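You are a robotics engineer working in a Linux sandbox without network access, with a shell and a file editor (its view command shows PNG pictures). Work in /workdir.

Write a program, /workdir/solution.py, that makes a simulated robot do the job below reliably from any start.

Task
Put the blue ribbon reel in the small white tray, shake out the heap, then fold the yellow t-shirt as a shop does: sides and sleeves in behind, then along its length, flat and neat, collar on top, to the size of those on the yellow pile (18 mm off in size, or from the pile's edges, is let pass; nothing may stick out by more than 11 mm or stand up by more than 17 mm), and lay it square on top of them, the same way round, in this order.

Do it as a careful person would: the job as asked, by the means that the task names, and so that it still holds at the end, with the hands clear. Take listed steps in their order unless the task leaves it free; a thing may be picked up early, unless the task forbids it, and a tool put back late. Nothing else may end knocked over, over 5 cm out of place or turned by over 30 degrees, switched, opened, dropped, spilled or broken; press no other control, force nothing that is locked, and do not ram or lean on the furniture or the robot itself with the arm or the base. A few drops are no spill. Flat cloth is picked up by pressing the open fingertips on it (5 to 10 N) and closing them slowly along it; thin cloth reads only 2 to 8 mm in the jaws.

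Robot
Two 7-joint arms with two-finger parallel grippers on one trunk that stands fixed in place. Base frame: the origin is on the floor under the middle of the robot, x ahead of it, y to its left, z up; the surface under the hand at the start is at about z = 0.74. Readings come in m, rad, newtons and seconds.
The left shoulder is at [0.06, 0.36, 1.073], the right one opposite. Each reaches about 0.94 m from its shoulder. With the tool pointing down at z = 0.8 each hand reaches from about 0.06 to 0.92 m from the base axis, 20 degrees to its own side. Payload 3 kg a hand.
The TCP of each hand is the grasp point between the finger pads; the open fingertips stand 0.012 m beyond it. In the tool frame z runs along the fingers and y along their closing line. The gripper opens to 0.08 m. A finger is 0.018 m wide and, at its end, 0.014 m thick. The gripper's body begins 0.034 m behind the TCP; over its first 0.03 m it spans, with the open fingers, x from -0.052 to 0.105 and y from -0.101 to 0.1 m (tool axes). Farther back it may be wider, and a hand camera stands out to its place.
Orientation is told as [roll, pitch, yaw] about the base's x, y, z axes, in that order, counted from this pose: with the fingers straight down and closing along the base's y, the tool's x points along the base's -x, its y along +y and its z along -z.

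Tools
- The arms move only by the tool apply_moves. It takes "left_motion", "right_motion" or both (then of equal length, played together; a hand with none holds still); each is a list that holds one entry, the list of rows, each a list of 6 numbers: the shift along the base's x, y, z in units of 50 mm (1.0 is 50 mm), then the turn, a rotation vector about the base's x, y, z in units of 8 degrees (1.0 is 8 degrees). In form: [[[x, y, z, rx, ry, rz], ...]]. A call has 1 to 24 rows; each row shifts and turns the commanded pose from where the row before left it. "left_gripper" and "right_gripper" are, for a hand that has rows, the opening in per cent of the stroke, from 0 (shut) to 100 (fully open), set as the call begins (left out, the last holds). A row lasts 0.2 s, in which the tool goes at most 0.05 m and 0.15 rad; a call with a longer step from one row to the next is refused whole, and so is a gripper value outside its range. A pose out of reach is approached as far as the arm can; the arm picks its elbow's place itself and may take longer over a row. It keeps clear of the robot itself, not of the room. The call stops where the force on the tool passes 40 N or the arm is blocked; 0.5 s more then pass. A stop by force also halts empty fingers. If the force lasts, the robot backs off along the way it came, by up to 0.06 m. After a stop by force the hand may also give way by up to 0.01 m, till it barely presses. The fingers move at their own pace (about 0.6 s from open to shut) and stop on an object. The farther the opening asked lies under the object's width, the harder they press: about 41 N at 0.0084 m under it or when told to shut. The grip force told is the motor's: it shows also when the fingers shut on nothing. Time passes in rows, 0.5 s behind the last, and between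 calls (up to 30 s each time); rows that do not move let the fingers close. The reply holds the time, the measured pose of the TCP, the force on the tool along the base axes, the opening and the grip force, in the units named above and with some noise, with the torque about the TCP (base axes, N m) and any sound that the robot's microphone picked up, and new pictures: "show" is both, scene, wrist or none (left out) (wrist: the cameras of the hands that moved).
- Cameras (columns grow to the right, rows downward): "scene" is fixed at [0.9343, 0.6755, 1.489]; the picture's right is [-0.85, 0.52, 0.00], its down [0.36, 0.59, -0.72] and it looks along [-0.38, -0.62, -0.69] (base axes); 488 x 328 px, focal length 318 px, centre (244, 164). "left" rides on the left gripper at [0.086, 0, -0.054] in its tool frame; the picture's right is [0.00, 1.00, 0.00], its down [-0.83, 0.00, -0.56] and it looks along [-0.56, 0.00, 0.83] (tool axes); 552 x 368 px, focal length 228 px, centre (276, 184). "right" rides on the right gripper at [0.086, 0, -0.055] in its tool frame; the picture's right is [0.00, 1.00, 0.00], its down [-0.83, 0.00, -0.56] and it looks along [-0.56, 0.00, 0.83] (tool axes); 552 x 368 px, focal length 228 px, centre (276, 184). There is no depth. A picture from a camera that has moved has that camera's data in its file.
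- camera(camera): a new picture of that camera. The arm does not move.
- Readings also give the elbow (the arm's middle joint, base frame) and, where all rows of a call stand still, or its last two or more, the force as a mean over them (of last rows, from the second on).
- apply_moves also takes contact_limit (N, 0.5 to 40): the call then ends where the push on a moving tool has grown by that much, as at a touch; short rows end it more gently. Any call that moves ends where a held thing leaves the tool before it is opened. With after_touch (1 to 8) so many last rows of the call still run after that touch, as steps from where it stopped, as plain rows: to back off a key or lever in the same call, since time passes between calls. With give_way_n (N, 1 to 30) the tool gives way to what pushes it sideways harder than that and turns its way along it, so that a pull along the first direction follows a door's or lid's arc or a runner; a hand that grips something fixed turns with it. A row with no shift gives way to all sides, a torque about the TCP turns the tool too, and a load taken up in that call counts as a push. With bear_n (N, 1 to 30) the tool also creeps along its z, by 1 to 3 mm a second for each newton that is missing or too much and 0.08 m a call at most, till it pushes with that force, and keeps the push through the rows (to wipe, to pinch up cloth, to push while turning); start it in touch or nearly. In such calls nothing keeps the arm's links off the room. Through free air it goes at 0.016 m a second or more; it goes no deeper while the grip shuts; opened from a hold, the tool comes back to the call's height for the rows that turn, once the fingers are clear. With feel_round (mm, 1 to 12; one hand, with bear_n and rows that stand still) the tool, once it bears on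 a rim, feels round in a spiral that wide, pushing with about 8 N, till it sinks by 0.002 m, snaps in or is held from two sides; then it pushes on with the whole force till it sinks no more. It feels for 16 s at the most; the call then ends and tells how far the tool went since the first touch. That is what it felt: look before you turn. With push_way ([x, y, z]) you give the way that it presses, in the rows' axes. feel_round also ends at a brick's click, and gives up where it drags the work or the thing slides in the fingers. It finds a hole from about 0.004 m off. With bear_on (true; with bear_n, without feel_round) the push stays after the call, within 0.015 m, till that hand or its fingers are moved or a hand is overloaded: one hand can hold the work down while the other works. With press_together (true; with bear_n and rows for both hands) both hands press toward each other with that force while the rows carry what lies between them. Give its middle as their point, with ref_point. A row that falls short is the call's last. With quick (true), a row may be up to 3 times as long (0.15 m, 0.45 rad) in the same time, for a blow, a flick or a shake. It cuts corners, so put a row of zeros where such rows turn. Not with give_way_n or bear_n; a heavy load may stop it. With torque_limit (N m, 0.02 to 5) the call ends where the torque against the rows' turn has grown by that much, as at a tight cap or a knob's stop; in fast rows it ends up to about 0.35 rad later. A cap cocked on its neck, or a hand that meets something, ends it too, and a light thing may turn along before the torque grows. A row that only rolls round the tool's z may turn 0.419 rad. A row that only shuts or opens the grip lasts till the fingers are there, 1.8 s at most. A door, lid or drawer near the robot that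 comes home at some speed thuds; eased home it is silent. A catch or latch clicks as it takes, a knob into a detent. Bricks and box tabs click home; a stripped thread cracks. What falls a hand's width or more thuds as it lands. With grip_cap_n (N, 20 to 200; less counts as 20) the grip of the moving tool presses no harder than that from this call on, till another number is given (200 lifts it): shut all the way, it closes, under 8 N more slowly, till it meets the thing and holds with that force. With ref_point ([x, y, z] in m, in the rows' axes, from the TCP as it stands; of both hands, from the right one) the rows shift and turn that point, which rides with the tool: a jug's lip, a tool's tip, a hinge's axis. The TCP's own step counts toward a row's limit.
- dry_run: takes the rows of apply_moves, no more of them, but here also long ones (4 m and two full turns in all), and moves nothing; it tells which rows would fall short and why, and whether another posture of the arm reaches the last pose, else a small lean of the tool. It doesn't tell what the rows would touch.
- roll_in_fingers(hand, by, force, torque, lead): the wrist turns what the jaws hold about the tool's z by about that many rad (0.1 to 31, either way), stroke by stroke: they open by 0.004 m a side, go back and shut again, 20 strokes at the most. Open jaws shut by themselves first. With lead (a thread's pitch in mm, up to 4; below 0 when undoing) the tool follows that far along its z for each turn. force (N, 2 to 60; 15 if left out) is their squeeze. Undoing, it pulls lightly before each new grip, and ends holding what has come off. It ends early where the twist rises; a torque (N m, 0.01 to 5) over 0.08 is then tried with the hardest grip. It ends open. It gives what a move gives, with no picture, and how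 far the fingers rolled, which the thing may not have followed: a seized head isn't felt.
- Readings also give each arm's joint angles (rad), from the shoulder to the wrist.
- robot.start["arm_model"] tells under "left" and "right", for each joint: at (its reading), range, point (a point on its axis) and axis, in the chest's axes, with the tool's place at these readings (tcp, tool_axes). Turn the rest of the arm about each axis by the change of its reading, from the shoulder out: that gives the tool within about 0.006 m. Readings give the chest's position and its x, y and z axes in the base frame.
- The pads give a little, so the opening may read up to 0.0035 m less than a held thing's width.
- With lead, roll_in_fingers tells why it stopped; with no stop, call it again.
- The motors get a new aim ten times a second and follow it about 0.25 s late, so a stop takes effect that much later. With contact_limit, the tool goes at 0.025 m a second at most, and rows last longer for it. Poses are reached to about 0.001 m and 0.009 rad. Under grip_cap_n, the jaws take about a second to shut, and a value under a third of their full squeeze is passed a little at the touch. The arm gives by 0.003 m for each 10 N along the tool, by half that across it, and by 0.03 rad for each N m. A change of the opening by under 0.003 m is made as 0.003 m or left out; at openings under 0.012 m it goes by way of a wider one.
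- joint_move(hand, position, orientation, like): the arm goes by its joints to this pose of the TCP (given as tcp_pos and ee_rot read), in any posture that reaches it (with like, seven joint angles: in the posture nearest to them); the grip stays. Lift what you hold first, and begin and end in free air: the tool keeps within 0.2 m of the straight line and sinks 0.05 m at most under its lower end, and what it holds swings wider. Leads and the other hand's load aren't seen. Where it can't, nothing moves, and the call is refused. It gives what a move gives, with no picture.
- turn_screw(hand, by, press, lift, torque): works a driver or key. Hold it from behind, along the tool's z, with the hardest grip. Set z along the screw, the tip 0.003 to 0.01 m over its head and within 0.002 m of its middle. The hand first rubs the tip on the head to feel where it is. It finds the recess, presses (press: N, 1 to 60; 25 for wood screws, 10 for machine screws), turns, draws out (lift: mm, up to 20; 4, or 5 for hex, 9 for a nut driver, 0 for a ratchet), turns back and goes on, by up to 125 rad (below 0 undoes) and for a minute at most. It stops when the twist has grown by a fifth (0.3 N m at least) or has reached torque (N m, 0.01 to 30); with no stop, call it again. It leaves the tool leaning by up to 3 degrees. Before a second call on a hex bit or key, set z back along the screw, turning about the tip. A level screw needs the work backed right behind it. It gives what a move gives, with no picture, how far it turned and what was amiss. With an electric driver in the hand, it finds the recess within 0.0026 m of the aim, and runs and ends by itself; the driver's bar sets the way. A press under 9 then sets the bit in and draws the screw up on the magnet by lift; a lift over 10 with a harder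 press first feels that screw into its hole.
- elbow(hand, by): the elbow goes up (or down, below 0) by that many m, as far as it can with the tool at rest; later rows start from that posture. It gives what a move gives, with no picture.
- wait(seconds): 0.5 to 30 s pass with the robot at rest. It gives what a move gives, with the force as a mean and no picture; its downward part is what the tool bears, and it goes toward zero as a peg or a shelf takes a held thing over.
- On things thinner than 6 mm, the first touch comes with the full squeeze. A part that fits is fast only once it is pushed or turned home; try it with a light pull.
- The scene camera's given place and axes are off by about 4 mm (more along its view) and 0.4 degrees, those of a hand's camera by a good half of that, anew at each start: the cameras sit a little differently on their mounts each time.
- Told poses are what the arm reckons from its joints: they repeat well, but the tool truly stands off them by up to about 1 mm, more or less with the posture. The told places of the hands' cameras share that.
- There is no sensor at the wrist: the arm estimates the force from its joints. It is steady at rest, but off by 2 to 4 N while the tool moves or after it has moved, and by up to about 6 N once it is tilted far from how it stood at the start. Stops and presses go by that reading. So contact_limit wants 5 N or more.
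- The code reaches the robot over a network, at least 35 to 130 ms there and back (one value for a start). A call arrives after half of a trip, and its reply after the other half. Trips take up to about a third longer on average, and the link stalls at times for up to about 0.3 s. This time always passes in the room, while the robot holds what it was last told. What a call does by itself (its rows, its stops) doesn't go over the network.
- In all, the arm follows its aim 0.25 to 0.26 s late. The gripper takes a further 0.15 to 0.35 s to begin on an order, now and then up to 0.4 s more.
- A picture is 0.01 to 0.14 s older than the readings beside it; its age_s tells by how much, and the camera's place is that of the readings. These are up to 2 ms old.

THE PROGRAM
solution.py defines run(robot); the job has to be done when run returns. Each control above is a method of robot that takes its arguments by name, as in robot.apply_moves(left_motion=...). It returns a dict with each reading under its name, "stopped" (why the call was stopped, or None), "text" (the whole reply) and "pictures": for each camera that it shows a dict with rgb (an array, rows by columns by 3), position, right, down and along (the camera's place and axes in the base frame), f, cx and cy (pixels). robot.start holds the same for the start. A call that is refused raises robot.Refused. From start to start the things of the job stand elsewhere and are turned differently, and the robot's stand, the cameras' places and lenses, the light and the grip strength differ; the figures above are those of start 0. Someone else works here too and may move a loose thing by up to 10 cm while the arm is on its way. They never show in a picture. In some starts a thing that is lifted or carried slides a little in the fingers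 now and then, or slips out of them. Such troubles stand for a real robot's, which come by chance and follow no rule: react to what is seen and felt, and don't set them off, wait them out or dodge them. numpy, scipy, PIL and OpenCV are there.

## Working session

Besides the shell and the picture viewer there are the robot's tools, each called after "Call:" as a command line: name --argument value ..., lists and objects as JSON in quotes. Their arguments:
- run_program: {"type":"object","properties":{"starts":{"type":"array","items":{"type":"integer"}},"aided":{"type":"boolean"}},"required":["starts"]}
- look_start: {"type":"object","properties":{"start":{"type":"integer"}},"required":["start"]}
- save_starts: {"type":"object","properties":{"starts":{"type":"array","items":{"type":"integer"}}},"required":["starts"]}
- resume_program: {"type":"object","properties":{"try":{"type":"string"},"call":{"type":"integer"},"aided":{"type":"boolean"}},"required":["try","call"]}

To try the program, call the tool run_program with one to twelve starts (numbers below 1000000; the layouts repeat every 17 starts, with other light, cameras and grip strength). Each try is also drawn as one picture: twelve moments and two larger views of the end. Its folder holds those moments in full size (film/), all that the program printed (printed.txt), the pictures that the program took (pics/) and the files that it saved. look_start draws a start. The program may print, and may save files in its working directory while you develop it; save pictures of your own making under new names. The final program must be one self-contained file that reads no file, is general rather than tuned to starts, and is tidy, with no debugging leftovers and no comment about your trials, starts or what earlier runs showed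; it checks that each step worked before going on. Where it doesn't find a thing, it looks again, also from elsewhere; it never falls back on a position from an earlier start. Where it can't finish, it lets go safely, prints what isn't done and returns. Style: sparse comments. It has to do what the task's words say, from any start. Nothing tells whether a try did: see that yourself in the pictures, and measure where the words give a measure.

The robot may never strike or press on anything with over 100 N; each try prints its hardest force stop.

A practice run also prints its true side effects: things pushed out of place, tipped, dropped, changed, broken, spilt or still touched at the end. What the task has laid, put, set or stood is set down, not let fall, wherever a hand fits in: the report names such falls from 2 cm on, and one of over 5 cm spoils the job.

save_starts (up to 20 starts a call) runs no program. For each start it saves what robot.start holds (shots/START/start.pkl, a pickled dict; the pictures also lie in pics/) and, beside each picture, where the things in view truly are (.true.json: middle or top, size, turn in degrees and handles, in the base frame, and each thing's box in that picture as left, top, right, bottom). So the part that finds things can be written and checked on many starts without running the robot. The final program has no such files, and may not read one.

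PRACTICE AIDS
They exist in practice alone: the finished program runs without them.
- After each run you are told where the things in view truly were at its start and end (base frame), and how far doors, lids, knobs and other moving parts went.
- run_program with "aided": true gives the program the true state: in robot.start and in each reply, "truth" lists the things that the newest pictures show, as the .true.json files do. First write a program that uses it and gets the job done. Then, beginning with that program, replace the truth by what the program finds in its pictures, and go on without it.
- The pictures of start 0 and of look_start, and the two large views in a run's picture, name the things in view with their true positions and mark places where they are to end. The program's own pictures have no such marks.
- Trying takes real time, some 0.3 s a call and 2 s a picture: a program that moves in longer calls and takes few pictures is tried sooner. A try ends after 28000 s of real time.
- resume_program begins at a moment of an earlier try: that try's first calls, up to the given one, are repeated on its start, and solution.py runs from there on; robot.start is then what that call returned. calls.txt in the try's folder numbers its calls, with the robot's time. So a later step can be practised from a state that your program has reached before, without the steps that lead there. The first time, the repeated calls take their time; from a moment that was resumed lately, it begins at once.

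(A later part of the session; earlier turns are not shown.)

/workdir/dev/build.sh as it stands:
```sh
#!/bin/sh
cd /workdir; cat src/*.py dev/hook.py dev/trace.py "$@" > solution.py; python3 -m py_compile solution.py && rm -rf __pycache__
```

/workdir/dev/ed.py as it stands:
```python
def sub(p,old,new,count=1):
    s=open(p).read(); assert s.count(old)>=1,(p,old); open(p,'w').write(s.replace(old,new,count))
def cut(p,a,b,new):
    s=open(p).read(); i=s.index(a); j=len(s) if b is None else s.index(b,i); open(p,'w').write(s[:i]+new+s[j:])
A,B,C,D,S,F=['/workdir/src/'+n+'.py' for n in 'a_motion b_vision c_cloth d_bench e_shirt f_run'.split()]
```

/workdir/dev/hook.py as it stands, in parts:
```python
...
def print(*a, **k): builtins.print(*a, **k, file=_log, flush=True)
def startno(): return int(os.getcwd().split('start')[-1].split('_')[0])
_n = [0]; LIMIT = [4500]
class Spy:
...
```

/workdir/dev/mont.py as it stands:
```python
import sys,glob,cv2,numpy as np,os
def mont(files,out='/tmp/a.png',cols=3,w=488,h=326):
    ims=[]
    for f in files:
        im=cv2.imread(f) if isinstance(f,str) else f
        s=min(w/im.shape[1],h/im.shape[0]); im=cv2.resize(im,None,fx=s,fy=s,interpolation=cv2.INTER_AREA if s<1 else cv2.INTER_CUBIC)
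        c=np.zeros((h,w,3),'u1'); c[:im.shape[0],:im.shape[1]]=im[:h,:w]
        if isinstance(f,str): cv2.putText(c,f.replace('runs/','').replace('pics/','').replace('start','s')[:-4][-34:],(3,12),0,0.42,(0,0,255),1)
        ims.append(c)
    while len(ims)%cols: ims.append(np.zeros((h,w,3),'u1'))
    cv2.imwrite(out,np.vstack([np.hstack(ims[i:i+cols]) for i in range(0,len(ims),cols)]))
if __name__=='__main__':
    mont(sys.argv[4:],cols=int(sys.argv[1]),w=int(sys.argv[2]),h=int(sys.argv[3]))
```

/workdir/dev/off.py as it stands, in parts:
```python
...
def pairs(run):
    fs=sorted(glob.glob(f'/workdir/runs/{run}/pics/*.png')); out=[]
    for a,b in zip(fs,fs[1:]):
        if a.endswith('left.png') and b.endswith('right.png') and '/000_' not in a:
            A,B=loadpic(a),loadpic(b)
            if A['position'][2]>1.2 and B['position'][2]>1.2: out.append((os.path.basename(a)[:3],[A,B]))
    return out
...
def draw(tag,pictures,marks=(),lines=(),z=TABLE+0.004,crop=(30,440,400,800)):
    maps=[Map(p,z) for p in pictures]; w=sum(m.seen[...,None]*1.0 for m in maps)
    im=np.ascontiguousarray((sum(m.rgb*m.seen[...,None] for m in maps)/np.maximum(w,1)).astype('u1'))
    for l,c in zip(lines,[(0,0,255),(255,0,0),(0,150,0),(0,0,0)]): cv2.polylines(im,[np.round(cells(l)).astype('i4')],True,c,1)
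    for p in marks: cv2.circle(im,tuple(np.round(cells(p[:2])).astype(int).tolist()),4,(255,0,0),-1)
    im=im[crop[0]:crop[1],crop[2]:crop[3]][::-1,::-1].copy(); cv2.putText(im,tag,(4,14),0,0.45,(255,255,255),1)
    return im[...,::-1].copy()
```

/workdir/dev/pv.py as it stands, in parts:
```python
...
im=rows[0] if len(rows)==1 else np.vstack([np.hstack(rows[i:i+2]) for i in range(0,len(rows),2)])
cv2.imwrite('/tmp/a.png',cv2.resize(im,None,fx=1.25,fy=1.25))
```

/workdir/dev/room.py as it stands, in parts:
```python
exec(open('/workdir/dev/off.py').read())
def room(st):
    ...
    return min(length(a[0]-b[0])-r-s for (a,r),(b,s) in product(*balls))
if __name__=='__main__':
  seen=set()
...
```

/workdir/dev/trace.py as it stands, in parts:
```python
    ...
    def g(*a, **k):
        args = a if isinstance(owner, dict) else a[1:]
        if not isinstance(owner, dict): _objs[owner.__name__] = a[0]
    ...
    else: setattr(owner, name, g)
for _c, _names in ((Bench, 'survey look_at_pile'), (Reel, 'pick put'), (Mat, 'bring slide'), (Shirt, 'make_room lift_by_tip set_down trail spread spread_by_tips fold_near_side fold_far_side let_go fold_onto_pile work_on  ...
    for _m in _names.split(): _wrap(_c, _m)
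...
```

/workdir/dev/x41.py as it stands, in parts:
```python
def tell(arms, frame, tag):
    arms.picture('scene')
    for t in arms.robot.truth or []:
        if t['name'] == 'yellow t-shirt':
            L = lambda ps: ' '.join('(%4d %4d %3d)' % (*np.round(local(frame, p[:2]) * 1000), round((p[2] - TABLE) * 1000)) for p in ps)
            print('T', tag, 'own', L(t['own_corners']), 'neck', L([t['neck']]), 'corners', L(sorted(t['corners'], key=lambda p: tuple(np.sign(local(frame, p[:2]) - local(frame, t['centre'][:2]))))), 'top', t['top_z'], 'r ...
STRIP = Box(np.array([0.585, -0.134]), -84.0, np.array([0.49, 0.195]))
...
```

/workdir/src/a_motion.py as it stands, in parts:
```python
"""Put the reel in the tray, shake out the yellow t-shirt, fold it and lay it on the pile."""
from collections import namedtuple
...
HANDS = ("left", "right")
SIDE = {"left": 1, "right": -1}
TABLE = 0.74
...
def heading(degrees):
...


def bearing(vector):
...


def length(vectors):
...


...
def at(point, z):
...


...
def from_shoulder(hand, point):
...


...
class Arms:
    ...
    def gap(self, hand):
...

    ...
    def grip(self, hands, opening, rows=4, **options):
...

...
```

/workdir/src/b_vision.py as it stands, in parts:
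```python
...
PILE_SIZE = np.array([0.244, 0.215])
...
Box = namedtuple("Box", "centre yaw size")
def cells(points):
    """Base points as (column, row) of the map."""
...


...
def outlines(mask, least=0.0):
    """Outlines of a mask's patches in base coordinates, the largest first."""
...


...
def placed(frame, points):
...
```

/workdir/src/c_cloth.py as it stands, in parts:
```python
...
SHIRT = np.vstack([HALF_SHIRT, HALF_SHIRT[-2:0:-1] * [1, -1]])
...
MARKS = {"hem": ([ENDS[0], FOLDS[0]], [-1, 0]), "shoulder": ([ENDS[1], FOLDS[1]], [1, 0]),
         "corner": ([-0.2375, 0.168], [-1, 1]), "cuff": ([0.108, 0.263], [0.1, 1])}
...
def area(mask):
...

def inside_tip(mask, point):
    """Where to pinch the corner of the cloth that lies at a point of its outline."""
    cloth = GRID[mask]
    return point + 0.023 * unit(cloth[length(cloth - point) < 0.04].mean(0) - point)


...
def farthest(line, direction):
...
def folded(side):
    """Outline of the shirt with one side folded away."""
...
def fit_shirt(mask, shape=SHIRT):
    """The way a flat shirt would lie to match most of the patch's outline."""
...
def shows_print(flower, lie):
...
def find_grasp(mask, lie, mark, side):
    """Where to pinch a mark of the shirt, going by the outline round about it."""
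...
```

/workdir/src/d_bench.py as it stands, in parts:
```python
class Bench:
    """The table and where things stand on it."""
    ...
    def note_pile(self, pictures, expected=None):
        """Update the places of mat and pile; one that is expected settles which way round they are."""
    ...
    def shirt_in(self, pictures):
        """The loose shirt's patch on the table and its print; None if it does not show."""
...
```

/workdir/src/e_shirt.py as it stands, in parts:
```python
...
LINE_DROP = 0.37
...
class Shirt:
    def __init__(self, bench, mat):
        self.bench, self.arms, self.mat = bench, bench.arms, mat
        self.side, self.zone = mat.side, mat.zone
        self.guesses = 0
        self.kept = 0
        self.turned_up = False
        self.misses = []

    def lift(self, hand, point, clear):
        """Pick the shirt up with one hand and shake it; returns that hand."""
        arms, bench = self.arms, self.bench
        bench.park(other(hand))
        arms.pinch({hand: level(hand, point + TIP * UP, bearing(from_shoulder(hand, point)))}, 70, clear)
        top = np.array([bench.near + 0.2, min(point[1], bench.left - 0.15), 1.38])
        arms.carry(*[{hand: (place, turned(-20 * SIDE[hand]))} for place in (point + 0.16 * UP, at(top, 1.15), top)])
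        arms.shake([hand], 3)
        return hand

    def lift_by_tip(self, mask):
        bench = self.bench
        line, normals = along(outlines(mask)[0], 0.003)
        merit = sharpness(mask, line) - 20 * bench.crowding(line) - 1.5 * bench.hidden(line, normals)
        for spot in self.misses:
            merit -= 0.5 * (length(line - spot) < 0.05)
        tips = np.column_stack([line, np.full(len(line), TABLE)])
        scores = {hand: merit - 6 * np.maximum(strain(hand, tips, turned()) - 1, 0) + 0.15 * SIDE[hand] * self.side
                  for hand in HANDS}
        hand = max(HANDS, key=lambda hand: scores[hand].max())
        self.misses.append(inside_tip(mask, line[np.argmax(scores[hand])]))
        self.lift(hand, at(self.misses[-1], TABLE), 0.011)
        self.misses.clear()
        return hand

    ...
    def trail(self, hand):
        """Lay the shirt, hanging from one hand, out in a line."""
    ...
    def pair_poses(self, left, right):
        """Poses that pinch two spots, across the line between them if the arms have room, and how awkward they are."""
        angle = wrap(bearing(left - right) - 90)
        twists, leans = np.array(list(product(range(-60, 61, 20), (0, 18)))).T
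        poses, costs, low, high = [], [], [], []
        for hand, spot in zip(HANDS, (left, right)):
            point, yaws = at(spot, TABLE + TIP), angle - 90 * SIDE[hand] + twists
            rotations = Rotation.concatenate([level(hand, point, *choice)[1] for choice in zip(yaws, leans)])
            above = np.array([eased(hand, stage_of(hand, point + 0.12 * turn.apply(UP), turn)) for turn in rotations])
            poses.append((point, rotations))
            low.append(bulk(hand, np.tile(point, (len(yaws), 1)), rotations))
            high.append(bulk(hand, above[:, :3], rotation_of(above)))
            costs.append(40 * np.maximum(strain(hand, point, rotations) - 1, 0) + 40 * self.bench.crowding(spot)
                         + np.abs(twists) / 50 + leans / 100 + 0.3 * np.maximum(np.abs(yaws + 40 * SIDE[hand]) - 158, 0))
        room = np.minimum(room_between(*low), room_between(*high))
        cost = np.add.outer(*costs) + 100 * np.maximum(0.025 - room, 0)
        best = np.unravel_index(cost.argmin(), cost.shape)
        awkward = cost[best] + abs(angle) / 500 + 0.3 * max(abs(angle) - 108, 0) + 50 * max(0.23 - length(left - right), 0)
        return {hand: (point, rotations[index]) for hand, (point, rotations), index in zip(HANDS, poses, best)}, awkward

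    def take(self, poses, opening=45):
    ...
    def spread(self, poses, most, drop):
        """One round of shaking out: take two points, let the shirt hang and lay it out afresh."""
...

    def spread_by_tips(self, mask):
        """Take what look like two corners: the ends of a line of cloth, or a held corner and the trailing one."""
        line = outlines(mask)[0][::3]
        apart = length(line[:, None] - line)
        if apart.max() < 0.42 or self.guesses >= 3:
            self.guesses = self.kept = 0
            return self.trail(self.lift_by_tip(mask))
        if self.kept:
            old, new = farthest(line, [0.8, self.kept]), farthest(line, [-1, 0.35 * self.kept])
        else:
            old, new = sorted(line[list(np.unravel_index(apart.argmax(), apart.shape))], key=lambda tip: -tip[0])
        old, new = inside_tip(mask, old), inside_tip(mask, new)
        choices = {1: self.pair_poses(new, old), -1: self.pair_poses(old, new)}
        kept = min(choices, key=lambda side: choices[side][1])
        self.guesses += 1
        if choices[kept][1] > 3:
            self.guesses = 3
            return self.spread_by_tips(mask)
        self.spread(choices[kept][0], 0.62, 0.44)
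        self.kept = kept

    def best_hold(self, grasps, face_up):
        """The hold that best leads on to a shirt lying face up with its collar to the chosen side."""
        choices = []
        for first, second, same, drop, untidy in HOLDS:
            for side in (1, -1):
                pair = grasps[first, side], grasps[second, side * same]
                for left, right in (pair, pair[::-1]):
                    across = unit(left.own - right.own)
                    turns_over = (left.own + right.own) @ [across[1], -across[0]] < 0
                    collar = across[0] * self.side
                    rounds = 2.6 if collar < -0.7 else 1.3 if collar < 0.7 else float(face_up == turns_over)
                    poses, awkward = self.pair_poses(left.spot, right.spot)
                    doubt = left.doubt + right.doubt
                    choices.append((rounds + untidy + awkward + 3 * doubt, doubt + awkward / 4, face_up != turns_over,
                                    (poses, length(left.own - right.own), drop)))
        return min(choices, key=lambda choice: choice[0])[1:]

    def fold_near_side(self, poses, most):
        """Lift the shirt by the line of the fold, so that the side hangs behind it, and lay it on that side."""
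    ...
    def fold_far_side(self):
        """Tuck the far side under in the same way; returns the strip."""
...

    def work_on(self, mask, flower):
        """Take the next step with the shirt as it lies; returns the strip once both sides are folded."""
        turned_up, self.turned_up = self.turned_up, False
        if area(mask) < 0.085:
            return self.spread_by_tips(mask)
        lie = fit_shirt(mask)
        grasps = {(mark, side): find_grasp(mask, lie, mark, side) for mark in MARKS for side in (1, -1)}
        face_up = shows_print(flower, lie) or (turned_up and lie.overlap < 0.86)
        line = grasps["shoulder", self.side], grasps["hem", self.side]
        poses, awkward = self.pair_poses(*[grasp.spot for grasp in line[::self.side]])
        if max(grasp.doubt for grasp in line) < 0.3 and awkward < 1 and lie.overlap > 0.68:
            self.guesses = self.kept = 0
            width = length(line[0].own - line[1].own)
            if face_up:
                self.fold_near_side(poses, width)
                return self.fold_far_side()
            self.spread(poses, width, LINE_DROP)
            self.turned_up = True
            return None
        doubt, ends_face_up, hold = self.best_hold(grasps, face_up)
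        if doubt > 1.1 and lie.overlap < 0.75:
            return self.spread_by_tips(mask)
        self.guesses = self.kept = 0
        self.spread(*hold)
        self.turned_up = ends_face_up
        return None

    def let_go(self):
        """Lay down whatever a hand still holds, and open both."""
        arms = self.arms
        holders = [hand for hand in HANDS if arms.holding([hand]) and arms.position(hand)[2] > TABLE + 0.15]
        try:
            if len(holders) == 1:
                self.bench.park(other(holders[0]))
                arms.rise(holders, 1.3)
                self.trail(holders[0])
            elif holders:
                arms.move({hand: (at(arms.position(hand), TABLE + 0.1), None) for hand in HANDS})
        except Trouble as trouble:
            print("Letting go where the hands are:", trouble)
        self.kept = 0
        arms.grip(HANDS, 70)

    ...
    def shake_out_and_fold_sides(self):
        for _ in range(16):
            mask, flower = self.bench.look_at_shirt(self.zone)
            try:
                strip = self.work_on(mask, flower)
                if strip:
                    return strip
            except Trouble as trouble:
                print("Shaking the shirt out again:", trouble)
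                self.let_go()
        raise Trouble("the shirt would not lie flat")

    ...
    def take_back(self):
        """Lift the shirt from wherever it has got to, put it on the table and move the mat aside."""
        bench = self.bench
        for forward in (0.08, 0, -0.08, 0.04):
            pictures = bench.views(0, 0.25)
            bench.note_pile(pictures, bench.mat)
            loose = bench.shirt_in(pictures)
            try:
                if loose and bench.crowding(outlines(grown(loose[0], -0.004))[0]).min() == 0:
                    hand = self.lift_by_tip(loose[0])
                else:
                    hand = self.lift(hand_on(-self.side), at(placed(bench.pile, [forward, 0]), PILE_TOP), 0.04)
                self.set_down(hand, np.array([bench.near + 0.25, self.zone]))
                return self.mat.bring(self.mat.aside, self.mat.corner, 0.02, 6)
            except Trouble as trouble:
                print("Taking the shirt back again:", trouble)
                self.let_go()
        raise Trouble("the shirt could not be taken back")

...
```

```bash
cd /workdir; python3 - <<'EOF'
exec(open('/workdir/dev/ed.py').read())
sub(S,"np.abs(twists) / 50","np.abs(twists) / 35")
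EOF
cat > dev/pol.py <<'EOF'
exec(open('/workdir/dev/off.py').read())
import ast
def cases(run):
    L=open(f'/workdir/runs/{run}/log.txt').read().split('\n'); P=pairs(run); out=[]
    T=None; k=-1; cams=[]
    calls=[l.split() for l in open(f'/workdir/runs/{run}/calls.txt') if l[0].isdigit()]
    views=sorted(glob.glob(f'/workdir/runs/{run}/v*_view.png'))
    ts=[]
    for i,l in enumerate(L):
        if l.startswith('TRUE') and 'yellow t-shirt' in l: T=ast.literal_eval(l[l.index('{'):l.rindex('}')+1]); 
        if l.startswith('> work_on'): ts.append((float(l.split('mask(')[1][:5]),T))
    S=pickle.load(open(sorted(glob.glob(f'/workdir/runs/{run}/state*.pkl'))[-1],'rb'))
    j=0
    for n,ps in P:
        b=Bench(None); B_=S['Bench']; b.near,b.left,b.tray=B_['near'],B_['left'],Box(*B_['tray'])
        if not b.note_pile(ps): b.pile=Box(np.array([0.5,0.9]),0,PILE_SIZE)
        f=b.shirt_in(ps)
        if f and j<len(ts) and abs(area(f[0])-ts[j][0])<0.0006:
            class M: side=S['Mat']['side']; zone=S['Mat']['zone']
            out.append((n,ps,b,M,f,ts[j][1])); j+=1
    return out
if __name__=='__main__':
  ims=[]
  for run in sys.argv[1:]:
    for n,ps,b,M,(mask,flower),T in cases(run):
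        if area(mask)<0.075: continue
        sh=Shirt(b,M); lie=fit_shirt(mask)
        grasps={(mark,side):find_grasp(mask,lie,mark,side) for mark in MARKS for side in (1,-1)}
        own=np.array(T['own_corners'])[:,:2] if T else np.zeros((4,2))
        d=lambda g,idx: int(1000*length(own[idx]-g.spot).min())
        print(run,n,'a %.3f m %.2f ov %.2f'%(area(mask),lie.match,lie.overlap),' '.join('%s%+d:%.2f%s'%(k[0][:3],k[1],g.doubt,'(%d)'%d(g,slice(0,2) if k[0]=='corner' else slice(2,4)) if k[0] in('corner','cuff') else '') for k,g in grasps.items()))
        im=draw(run[:3]+' '+n,ps,[g.spot for k,g in grasps.items() if k[0]=='corner'],[placed(lie,SHIRT)],crop=(100,440,350,800) )
        for i,p in enumerate(own): 
            c=cells(p); cv2.circle(im,(int(799-c[0]),int(439-c[1])),5,(255,0,0) if i<2 else (0,150,0),2)
        ims.append(cv2.resize(im,None,fx=0.7,fy=0.7))
  while len(ims)%5: ims.append(0*ims[0])
  cv2.imwrite('/tmp/a.png',np.vstack([np.hstack(ims[i:i+5]) for i in range(0,len(ims),5)]))
EOF
python3 dev/pol.py 040_start29 040_start32 2>&1 | cut -c1-220
```

```text
040_start29 104 a 0.122 m 0.57 ov 0.68 hem+1:0.01 hem-1:0.01 sho+1:1.09 sho-1:1.09 cor+1:0.04(26) cor-1:0.06(22) cuf+1:0.52(25) cuf-1:0.98(9)
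040_start29 121 a 0.164 m 0.82 ov 0.93 hem+1:0.00 hem-1:0.09 sho+1:0.01 sho-1:0.01 cor+1:0.04(7) cor-1:0.17(17) cuf+1:0.05(9) cuf-1:0.07(18)
040_start29 138 a 0.134 m 0.59 ov 0.76 hem+1:0.66 hem-1:0.01 sho+1:0.61 sho-1:0.02 cor+1:0.93(26) cor-1:0.05(17) cuf+1:1.90(168) cuf-1:0.04(11)
040_start29 285 a 0.092 m 0.33 ov 0.51 hem+1:1.09 hem-1:1.09 sho+1:0.87 sho-1:0.29 cor+1:1.34(415) cor-1:2.41(66) cuf+1:1.52(26) cuf-1:0.23(266)
040_start29 291 a 0.092 m 0.33 ov 0.51 hem+1:1.09 hem-1:1.09 sho+1:0.86 sho-1:0.30 cor+1:1.33(415) cor-1:2.51(40) cuf+1:1.53(27) cuf-1:0.23(265)
040_start29 307 a 0.088 m 0.29 ov 0.44 hem+1:0.06 hem-1:0.00 sho+1:1.09 sho-1:0.92 cor+1:0.11(55) cor-1:0.07(96) cuf+1:2.55(231) cuf-1:0.76(89)
040_start29 323 a 0.129 m 0.33 ov 0.72 hem+1:0.06 hem-1:1.30 sho+1:0.07 sho-1:0.94 cor+1:0.16(83) cor-1:1.26(95) cuf+1:0.30(52) cuf-1:1.44(12)
040_start29 339 a 0.087 m 0.33 ov 0.49 hem+1:0.82 hem-1:0.01 sho+1:0.99 sho-1:0.30 cor+1:1.46(18) cor-1:0.01(101) cuf+1:2.64(322) cuf-1:0.22(11)
040_start29 354 a 0.080 m 0.24 ov 0.45 hem+1:0.58 hem-1:0.01 sho+1:0.99 sho-1:0.29 cor+1:1.25(22) cor-1:0.04(107) cuf+1:2.75(350) cuf-1:1.26(13)
040_start29 371 a 0.079 m 0.24 ov 0.45 hem+1:0.97 hem-1:1.09 sho+1:0.40 sho-1:0.13 cor+1:0.96(430) cor-1:2.30(287) cuf+1:1.60(18) cuf-1:1.31(268)
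040_start29 377 a 0.080 m 0.25 ov 0.45 hem+1:1.19 hem-1:1.07 sho+1:0.07 sho-1:0.79 cor+1:1.51(367) cor-1:1.92(417) cuf+1:1.09(170) cuf-1:2.17(211)
040_start29 394 a 0.084 m 0.25 ov 0.48 hem+1:0.85 hem-1:1.09 sho+1:0.62 sho-1:0.20 cor+1:1.06(438) cor-1:2.21(410) cuf+1:1.63(21) cuf-1:1.38(280)
040_start29 426 a 0.095 m 0.30 ov 0.52 hem+1:1.09 hem-1:1.09 sho+1:0.99 sho-1:0.29 cor+1:1.45(44) cor-1:2.28(305) cuf+1:1.48(245) cuf-1:0.21(185)
040_start29 432 a 0.095 m 0.29 ov 0.52 hem+1:1.09 hem-1:1.09 sho+1:0.98 sho-1:0.29 cor+1:1.45(44) cor-1:2.29(308) cuf+1:1.46(224) cuf-1:0.22(188)
040_start29 448 a 0.098 m 0.31 ov 0.56 hem+1:1.07 hem-1:1.09 sho+1:1.06 sho-1:0.27 cor+1:1.26(58) cor-1:2.19(261) cuf+1:1.33(189) cuf-1:0.33(217)
040_start32 105 a 0.088 m 0.28 ov 0.49 hem+1:0.38 hem-1:0.45 sho+1:1.09 sho-1:0.71 cor+1:0.62(17) cor-1:0.85(18) cuf+1:2.68(333) cuf-1:0.24(20)
040_start32 125 a 0.171 m 0.85 ov 0.95 hem+1:0.10 hem-1:0.00 sho+1:0.00 sho-1:0.02 cor+1:0.08(7) cor-1:0.03(22) cuf+1:0.20(9) cuf-1:0.34(42)
040_start32 142 a 0.131 m 0.57 ov 0.73 hem+1:0.60 hem-1:0.00 sho+1:0.64 sho-1:0.01 cor+1:1.21(50) cor-1:0.05(16) cuf+1:1.97(159) cuf-1:0.23(23)
```

View /tmp/a.png

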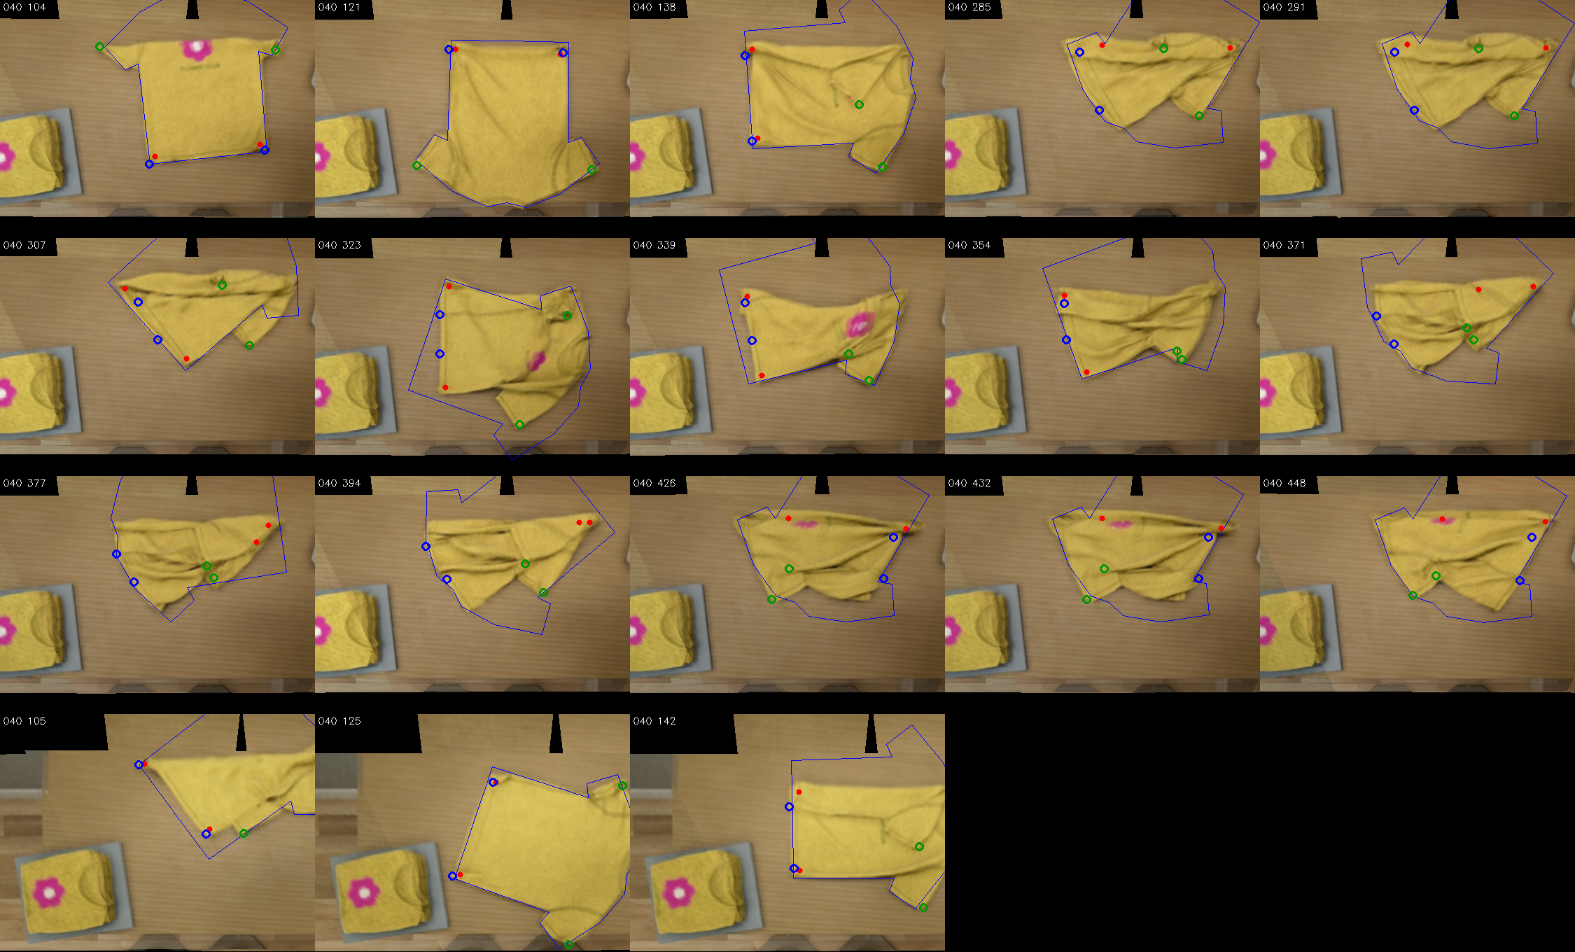

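```bash
cd /workdir; python3 - <<'EOF'
exec(open('/workdir/dev/ed.py').read())
sub(C,'''def inside_tip(''','''def sleeve_tips(mask):
    """Where the outline has a notch, as at an armpit, the nearer of the two tips beside it."""
    line = outlines(mask)[0]
    hull = np.sort(cv2.convexHull(line.astype("f4"), returnPoints=False)[:, 0])
    tips = []
    for first, last in zip(hull, np.r_[hull[1:], hull[0] + len(line)]):
        bay = line.take(range(first, last + 1), 0, mode="wrap")
        depth = np.abs((bay - bay[0]) @ heading(bearing(bay[-1] - bay[0]) + 90))
        if depth.max() > 0.025:
            tips.append(min(bay[[0, -1]], key=lambda tip: length(tip - bay[depth.argmax()])))
    return tips


def inside_tip(''')
sub(S,'''        self.guesses = 0
        self.kept = 0
        self.turned_up = False
''','''        self.laid = None
        self.rounds = 0
''')
sub(S,'''    def lift(self, hand, point, clear):''','''    def lift(self, hand, point, opening, clear):''')
sub(S,'''bearing(from_shoulder(hand, point)))}, 70, clear)''','''bearing(from_shoulder(hand, point)))}, opening, clear)''')
sub(S,'''        for spot in self.misses:
''','''        for tip in sleeve_tips(mask):
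            merit += 0.3 * (length(line - tip) < 0.04)
        for spot in self.misses:
''')
sub(S,"self.lift(hand, at(self.misses[-1], TABLE), 0.011)","self.lift(hand, at(self.misses[-1], TABLE), 70 if area(mask) < 0.07 else 50, 0.011)")
sub(S,"PILE_TOP), 0.04)","PILE_TOP), 70, 0.04)")
cut(S,"    def spread_by_tips(","    def best_hold(",'''    def start_afresh(self, mask):
        self.rounds = 0
        self.trail(self.lift_by_tip(mask))
        self.laid = "in a line"

    def spread_by_tips(self, mask, laid):
        """Take the ends of a line of cloth; the next time, the end that hung lowest and the tip that trails it."""
        line = outlines(mask)[0][::3]
        spans = cdist(line, line)
        if laid in HANDS:
            tips = farthest(line, [-1, 0.35 * SIDE[laid]]), farthest(line, [0.8, SIDE[laid]])
        elif laid == "in a line" and spans.max() > 0.42:
            tips = sorted(line[list(np.unravel_index(spans.argmax(), spans.shape))], key=lambda tip: tip[0])
        else:
            return self.start_afresh(mask)
        near, far = (inside_tip(mask, tip) for tip in tips)
        choices = {"left": self.pair_poses(near, far), "right": self.pair_poses(far, near)}
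        hand = min(choices, key=lambda hand: choices[hand][1])
        if choices[hand][1] > 3.5:
            return self.start_afresh(mask)
        self.spread(choices[hand][0], 0.62, 0.44)
        self.laid = None if laid in HANDS else hand
        return None

''')
cut(S,"    def work_on(","    def let_go(",'''    def work_on(self, mask, flower):
        """Take the next step with the shirt as it lies; returns the strip once both sides are folded."""
        laid, self.laid = self.laid, None
        self.rounds += 1
        if self.rounds > 8:
            return self.start_afresh(mask)
        lie = fit_shirt(mask)
        if area(mask) < 0.085 or lie.match < 0.38:
            return self.spread_by_tips(mask, laid)
        grasps = {(mark, side): find_grasp(mask, lie, mark, side) for mark in MARKS for side in (1, -1)}
        face_up = shows_print(flower, lie) or (laid == "face up" and lie.overlap < 0.86)
        line = grasps["shoulder", self.side], grasps["hem", self.side]
        poses, awkward = self.pair_poses(*[grasp.spot for grasp in line[::self.side]])
        if max(grasp.doubt for grasp in line) < 0.3 and awkward < 1 and lie.overlap > 0.68:
            width = length(line[0].own - line[1].own)
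            if face_up:
                self.fold_near_side(poses, width)
                return self.fold_far_side()
            ends_face_up, hold = True, (poses, width, LINE_DROP)
        else:
            doubt, ends_face_up, hold = self.best_hold(grasps, face_up)
            if doubt > 1.1 and lie.overlap < 0.75:
                return self.spread_by_tips(mask, laid)
        self.spread(*hold)
        self.laid = "face up" if ends_face_up else None
        return None

''')
sub(S,"        self.kept = 0\n        arms.grip(HANDS, 70)","        arms.grip(HANDS, 70)")
sub(S,"for _ in range(16):","for _ in range(26):")
sub(S,'''                print("Shaking the shirt out again:", trouble)
''','''                print("Shaking the shirt out again:", trouble)
                self.rounds += 1
''')
EOF
cat > dev/pol2.py <<'EOF'
__name__='x'; exec(open('/workdir/dev/pol.py').read())
ims=[]
class Stop(Exception): pass
for run in sys.argv[1:]:
    for n,ps,b,M,(mask,flower),T in cases(run):
        b.eyes=[p['position'][:2] for p in ps]; sh=Shirt(b,M); got=[]
        sh.lift=lambda hand,p,*a: got.append(p[:2])
        sh.lift_by_tip(mask)
        im=draw(run[:3]+' '+n,ps,got,[],crop=(100,440,330,780))
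        for p in sleeve_tips(mask): c=cells(p); cv2.circle(im,(int(779-c[0]),int(439-c[1])),9,(0,0,0),1)
        for i,p in enumerate(np.array(T['own_corners'])[:,:2]): 
            c=cells(p); cv2.circle(im,(int(779-c[0]),int(439-c[1])),5,(255,0,0) if i<2 else (0,150,0),2)
        ims.append(cv2.resize(im,None,fx=0.58,fy=0.58))
while len(ims)%6: ims.append(0*ims[0])
cv2.imwrite('/tmp/a.png',np.vstack([np.hstack(ims[i:i+6]) for i in range(0,len(ims),6)]))
EOF
python3 dev/pol2.py 040_start29 040_start32; grep -B8 'Trying the mat again' runs/040_start29/log.txt | cut -c1-420; grep -h 'hardest' runs/040_start29/*.txt | head
```

```text
  #181 t=417.7  l [0.656, -0.149, 1.36] [-18, -40, -14] F[-2.2, 0.8, -3.1] g0.0018  
  #182 t=421.6  l [0.656, -0.151, 0.809] [-1, -3, -20] F[-1.6, 0.6, -0.2] g0.0018  
  #183 t=423.8 left_gr=70.0 l [0.656, -0.151, 0.81] [-1, -3, -20] F[-1.9, 0.3, -0.8] g0.0559  
> bring Box([0.531, 0.33],-83.0,[0.3, 0.25]) [-1, 1] 0.020 6 real 1210
> slide Box([0.531, 0.33],-83.0,[0.3, 0.25]) [-1, 1] real 1210
  #184 t=428.3 left_gr=35.0 right_g=35.0 l [0.653, 0.455, 0.78] [0, -6, -128] F[-0.3, 0.8, -2.6] g0.0281 r [0.428, 0.112, 0.78] [0, -6, 52] F[2.4, 0.5, 1.5] g0.0281  
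  #185 t=430.5  l [0.654, 0.455, 0.757] [0, -6, -128] F[-1.0, -0.5, 0.1] g0.0281 r [0.428, 0.113, 0.757] [0, -6, 52] F[1.0, -0.1, 1.5] g0.0281  
  #186 t=431.9  l [0.645, 0.45, 0.755] [0, -6, -128] F[-1.5, 1.5, -0.7] g0.0281 r [0.434, 0.125, 0.756] [0, -6, 51] F[0.4, -1.5, 3.2] g0.0283 stopped in row 4 (right hand): the force on the tool passed its limit at 40 N (the readings are from after the stop); the commanded pose is now the measured one stopped in row 4 (right hand): the force on the tool passed its limit at 40 N (the readings are from after the stop);
Trying the mat again: a move was stopped: stopped in row 4 (right hand): the force on the tool passed its limit at 40 N (the readings are from after the stop); the commanded pose is now the measured one
```

View /tmp/a.png

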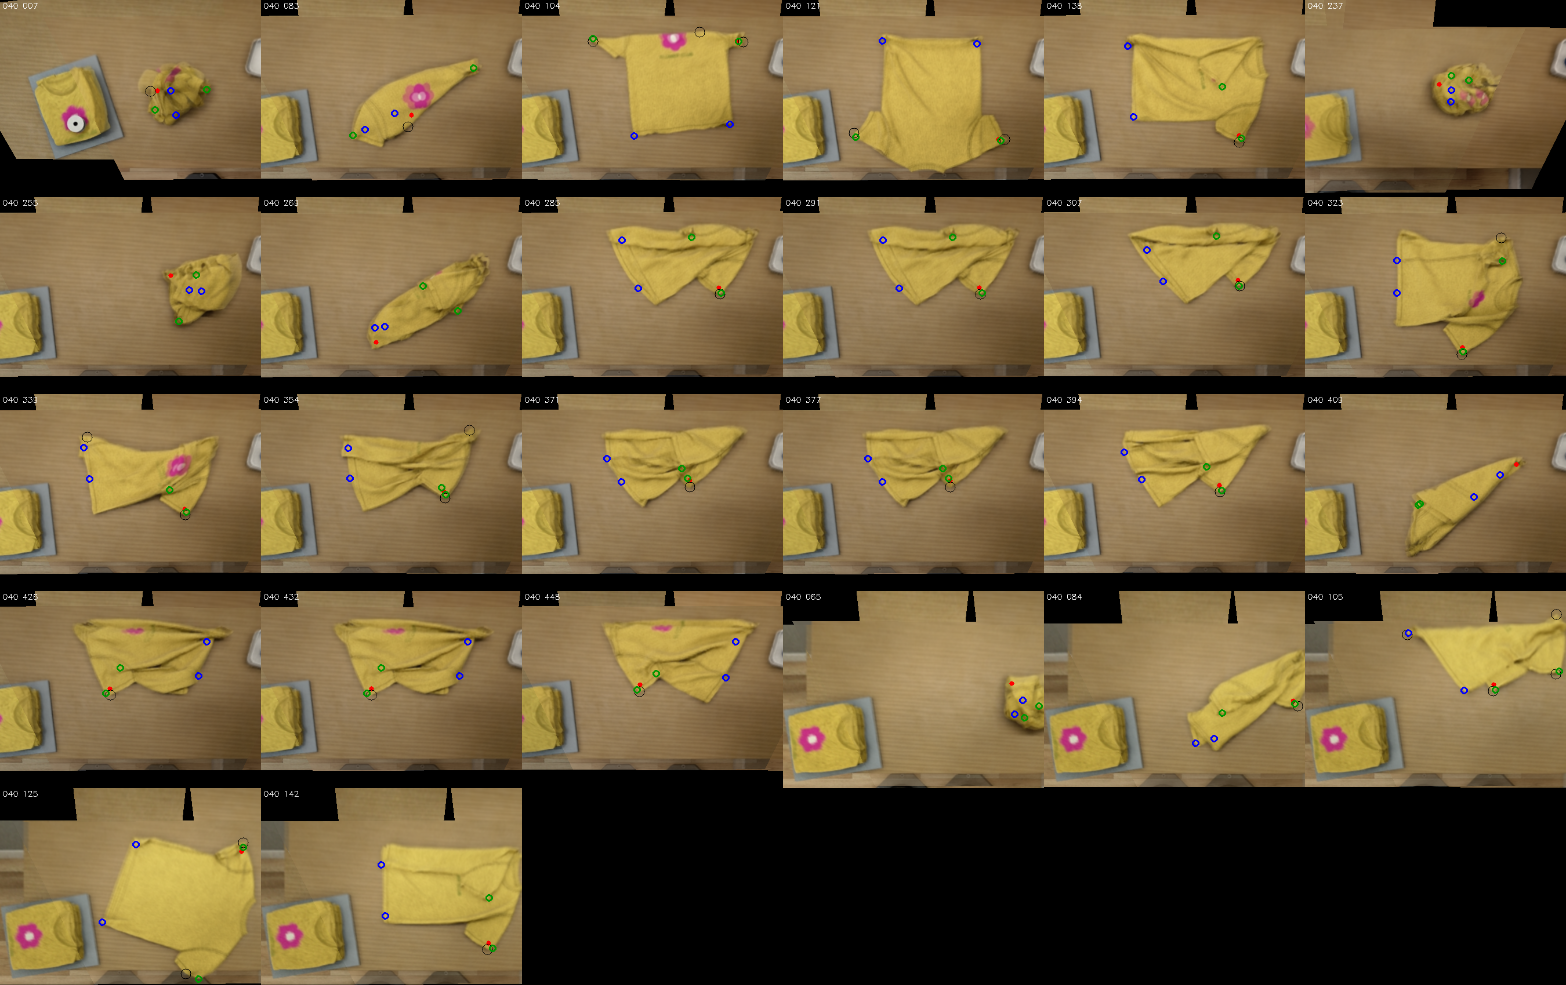

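```bash
cd /workdir; sed -i "s/make_room lift_by_tip set_down trail/make_room start_afresh lift_by_tip set_down trail/" dev/trace.py; sed -i 's/LIMIT = \[4500\]/LIMIT = [3000]/' dev/hook.py; cat > dev/full.py <<'EOF'
_cp = Shirt.check_packet
def _cp2(self):
    pile = self.bench.pile
    tell(self.arms, pile, 'patted')
    return _cp(self)
Shirt.check_packet = _cp2
_lf0 = Shirt.length_fold
def _lf2(self, strip, *a):
    print('GAPS', self.arms.gap('left'), self.arms.gap('right')); return _lf0(self, strip, *a)
Shirt.length_fold = _lf2
EOF
sh dev/build.sh dev/x41.py dev/full.py; python3 -m pyflakes src/*.py 2>/dev/null | head -3; cat src/*.py > /tmp/final.py; python3 -m pyflakes /tmp/final.py
```

```text
python3.13: No module named pyflakes
```

Call:
run_program --starts '[34,36,40,44]' --aided true

```text
start 34: the program ran to its end; ended at 1089 s after 458 calls; force stops 0; side effects: tee board was pushed out of place; picture: runs/049_start34/film.png
truly, at the start (base frame, m): blue ribbon reel middle [0.455, 0.069, 0.8], turned -93.0 degrees; small white tray top [0.67, -0.473, 0.744], turned -53.0 degrees; yellow t-shirt middle [0.749, 0.419, 0.775], its own corners (two of the hem, then the upper outer ends) [[0.81, 0.44, 0.741], [0.756, 0.396, 0.741], [0.645, 0.437, 0.742], [0.727, 0.46, 0.741]], the middle of its top edge [0.734, 0.441, 0.817], 17% lying open; folded yellow t-shirt middle [0.521, 0.065, 0.779], turned -93.0 degrees; folded yellow t-shirt middle [0.527, 0.064, 0.758], turned -94.0 degrees; grey pile mat middle [0.525, 0.065, 0.744], turned -93.0 degrees
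truly, at the end (base frame, m): blue ribbon reel middle [0.671, -0.473, 0.755], turned -151.0 degrees; small white tray top [0.671, -0.473, 0.744], turned -53.0 degrees; yellow t-shirt middle [0.633, 0.166, 0.745], its own corners (two of the hem, then the upper outer ends) [[0.774, -0.092, 0.747], [0.486, -0.058, 0.742], [0.428, 0.321, 0.742], [0.602, 0.227, 0.75]], the middle of its top edge [0.684, 0.381, 0.742], 73% lying open; folded yellow t-shirt middle [0.44, -0.332, 0.779], turned -6.0 degrees

start 36: the program ran to its end; ended at 1007 s after 423 calls; force stops 1, the hardest at 40 N; side effects: none; picture: runs/049_start36/film.png
truly, at the start (base frame, m): blue ribbon reel middle [0.41, 0.139, 0.8], turned -88.0 degrees; small white tray top [0.651, -0.435, 0.744], turned -114.0 degrees; yellow t-shirt middle [0.602, 0.465, 0.775], its own corners (two of the hem, then the upper outer ends) [[0.661, 0.49, 0.741], [0.611, 0.443, 0.741], [0.497, 0.475, 0.742], [0.577, 0.504, 0.741]], the middle of its top edge [0.586, 0.486, 0.817], 17% lying open; folded yellow t-shirt middle [0.476, 0.141, 0.779], turned -87.0 degrees; folded yellow t-shirt middle [0.485, 0.145, 0.758], turned -89.0 degrees; grey pile mat middle [0.48, 0.142, 0.744], turned -88.0 degrees
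truly, at the end (base frame, m): blue ribbon reel middle [0.654, -0.433, 0.755], turned -150.0 degrees; small white tray top [0.651, -0.435, 0.744], turned -114.0 degrees; yellow t-shirt middle [0.696, 0.128, 0.756], its own corners (two of the hem, then the upper outer ends) [[0.636, -0.118, 0.747], [0.697, -0.116, 0.742], [0.704, 0.246, 0.741], [0.681, 0.248, 0.741]], the middle of its top edge [0.691, 0.344, 0.742], 27% lying open

start 40: the program ran to its end; ended at 1078 s after 459 calls; force stops 1, the hardest at 40 N; side effects: tee board was pushed out of place; picture: runs/049_start40/film.png
truly, at the start (base frame, m): blue ribbon reel middle [0.467, 0.222, 0.8], turned -90.0 degrees; small white tray top [0.715, -0.345, 0.744], turned -95.0 degrees; yellow t-shirt middle [0.745, 0.525, 0.775], its own corners (two of the hem, then the upper outer ends) [[0.803, 0.554, 0.741], [0.755, 0.504, 0.741], [0.64, 0.53, 0.742], [0.718, 0.563, 0.741]], the middle of its top edge [0.728, 0.545, 0.817], 17% lying open; folded yellow t-shirt middle [0.533, 0.222, 0.779], turned -89.0 degrees; folded yellow t-shirt middle [0.54, 0.224, 0.758], turned -90.0 degrees; grey pile mat middle [0.537, 0.222, 0.744], turned -90.0 degrees
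truly, at the end (base frame, m): blue ribbon reel middle [0.715, -0.344, 0.755], turned -144.0 degrees; small white tray top [0.715, -0.345, 0.744], turned -95.0 degrees; yellow t-shirt middle [0.697, 0.137, 0.745], its own corners (two of the hem, then the upper outer ends) [[0.637, 0.091, 0.742], [0.79, -0.156, 0.751], [0.464, 0.039, 0.741], [0.843, 0.393, 0.753]], the middle of its top edge [0.578, 0.29, 0.742], 69% lying open; folded yellow t-shirt middle [0.438, -0.342, 0.779], turned -7.0 degrees

start 44: the program ran to its end; ended at 406 s after 177 calls; force stops 0; side effects: none; picture: runs/049_start44/film.png
truly, at the start (base frame, m): blue ribbon reel middle [0.557, 0.052, 0.8], turned -113.0 degrees; small white tray top [0.715, -0.567, 0.744], turned -56.0 degrees; yellow t-shirt middle [0.794, 0.329, 0.775], its own corners (two of the hem, then the upper outer ends) [[0.854, 0.355, 0.741], [0.804, 0.307, 0.741], [0.69, 0.338, 0.742], [0.769, 0.368, 0.741]], the middle of its top edge [0.778, 0.35, 0.817], 17% lying open; folded yellow t-shirt middle [0.618, 0.026, 0.779], turned -112.0 degrees; folded yellow t-shirt middle [0.624, 0.027, 0.758], turned -114.0 degrees; grey pile mat middle [0.621, 0.025, 0.744], turned -113.0 degrees
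truly, at the end (base frame, m): blue ribbon reel middle [0.713, -0.567, 0.755], turned -170.0 degrees; small white tray top [0.716, -0.567, 0.744], turned -56.0 degrees; yellow t-shirt middle [0.611, 0.025, 0.799], its own corners (two of the hem, then the upper outer ends) [[0.718, 0.023, 0.797], [0.675, -0.071, 0.798], [0.673, 0.044, 0.803], [0.638, -0.021, 0.795]], the middle of its top edge [0.731, -0.014, 0.788], 31% lying open; moss disc middle [0.88, -0.02, 1.492], turned -90.0 degrees; calyx middle [0.95, -0.102, 1.494], turned -90.0 degrees; greenery board middle [0.98, -0.08, 1.483], turned -90.0 degrees
```

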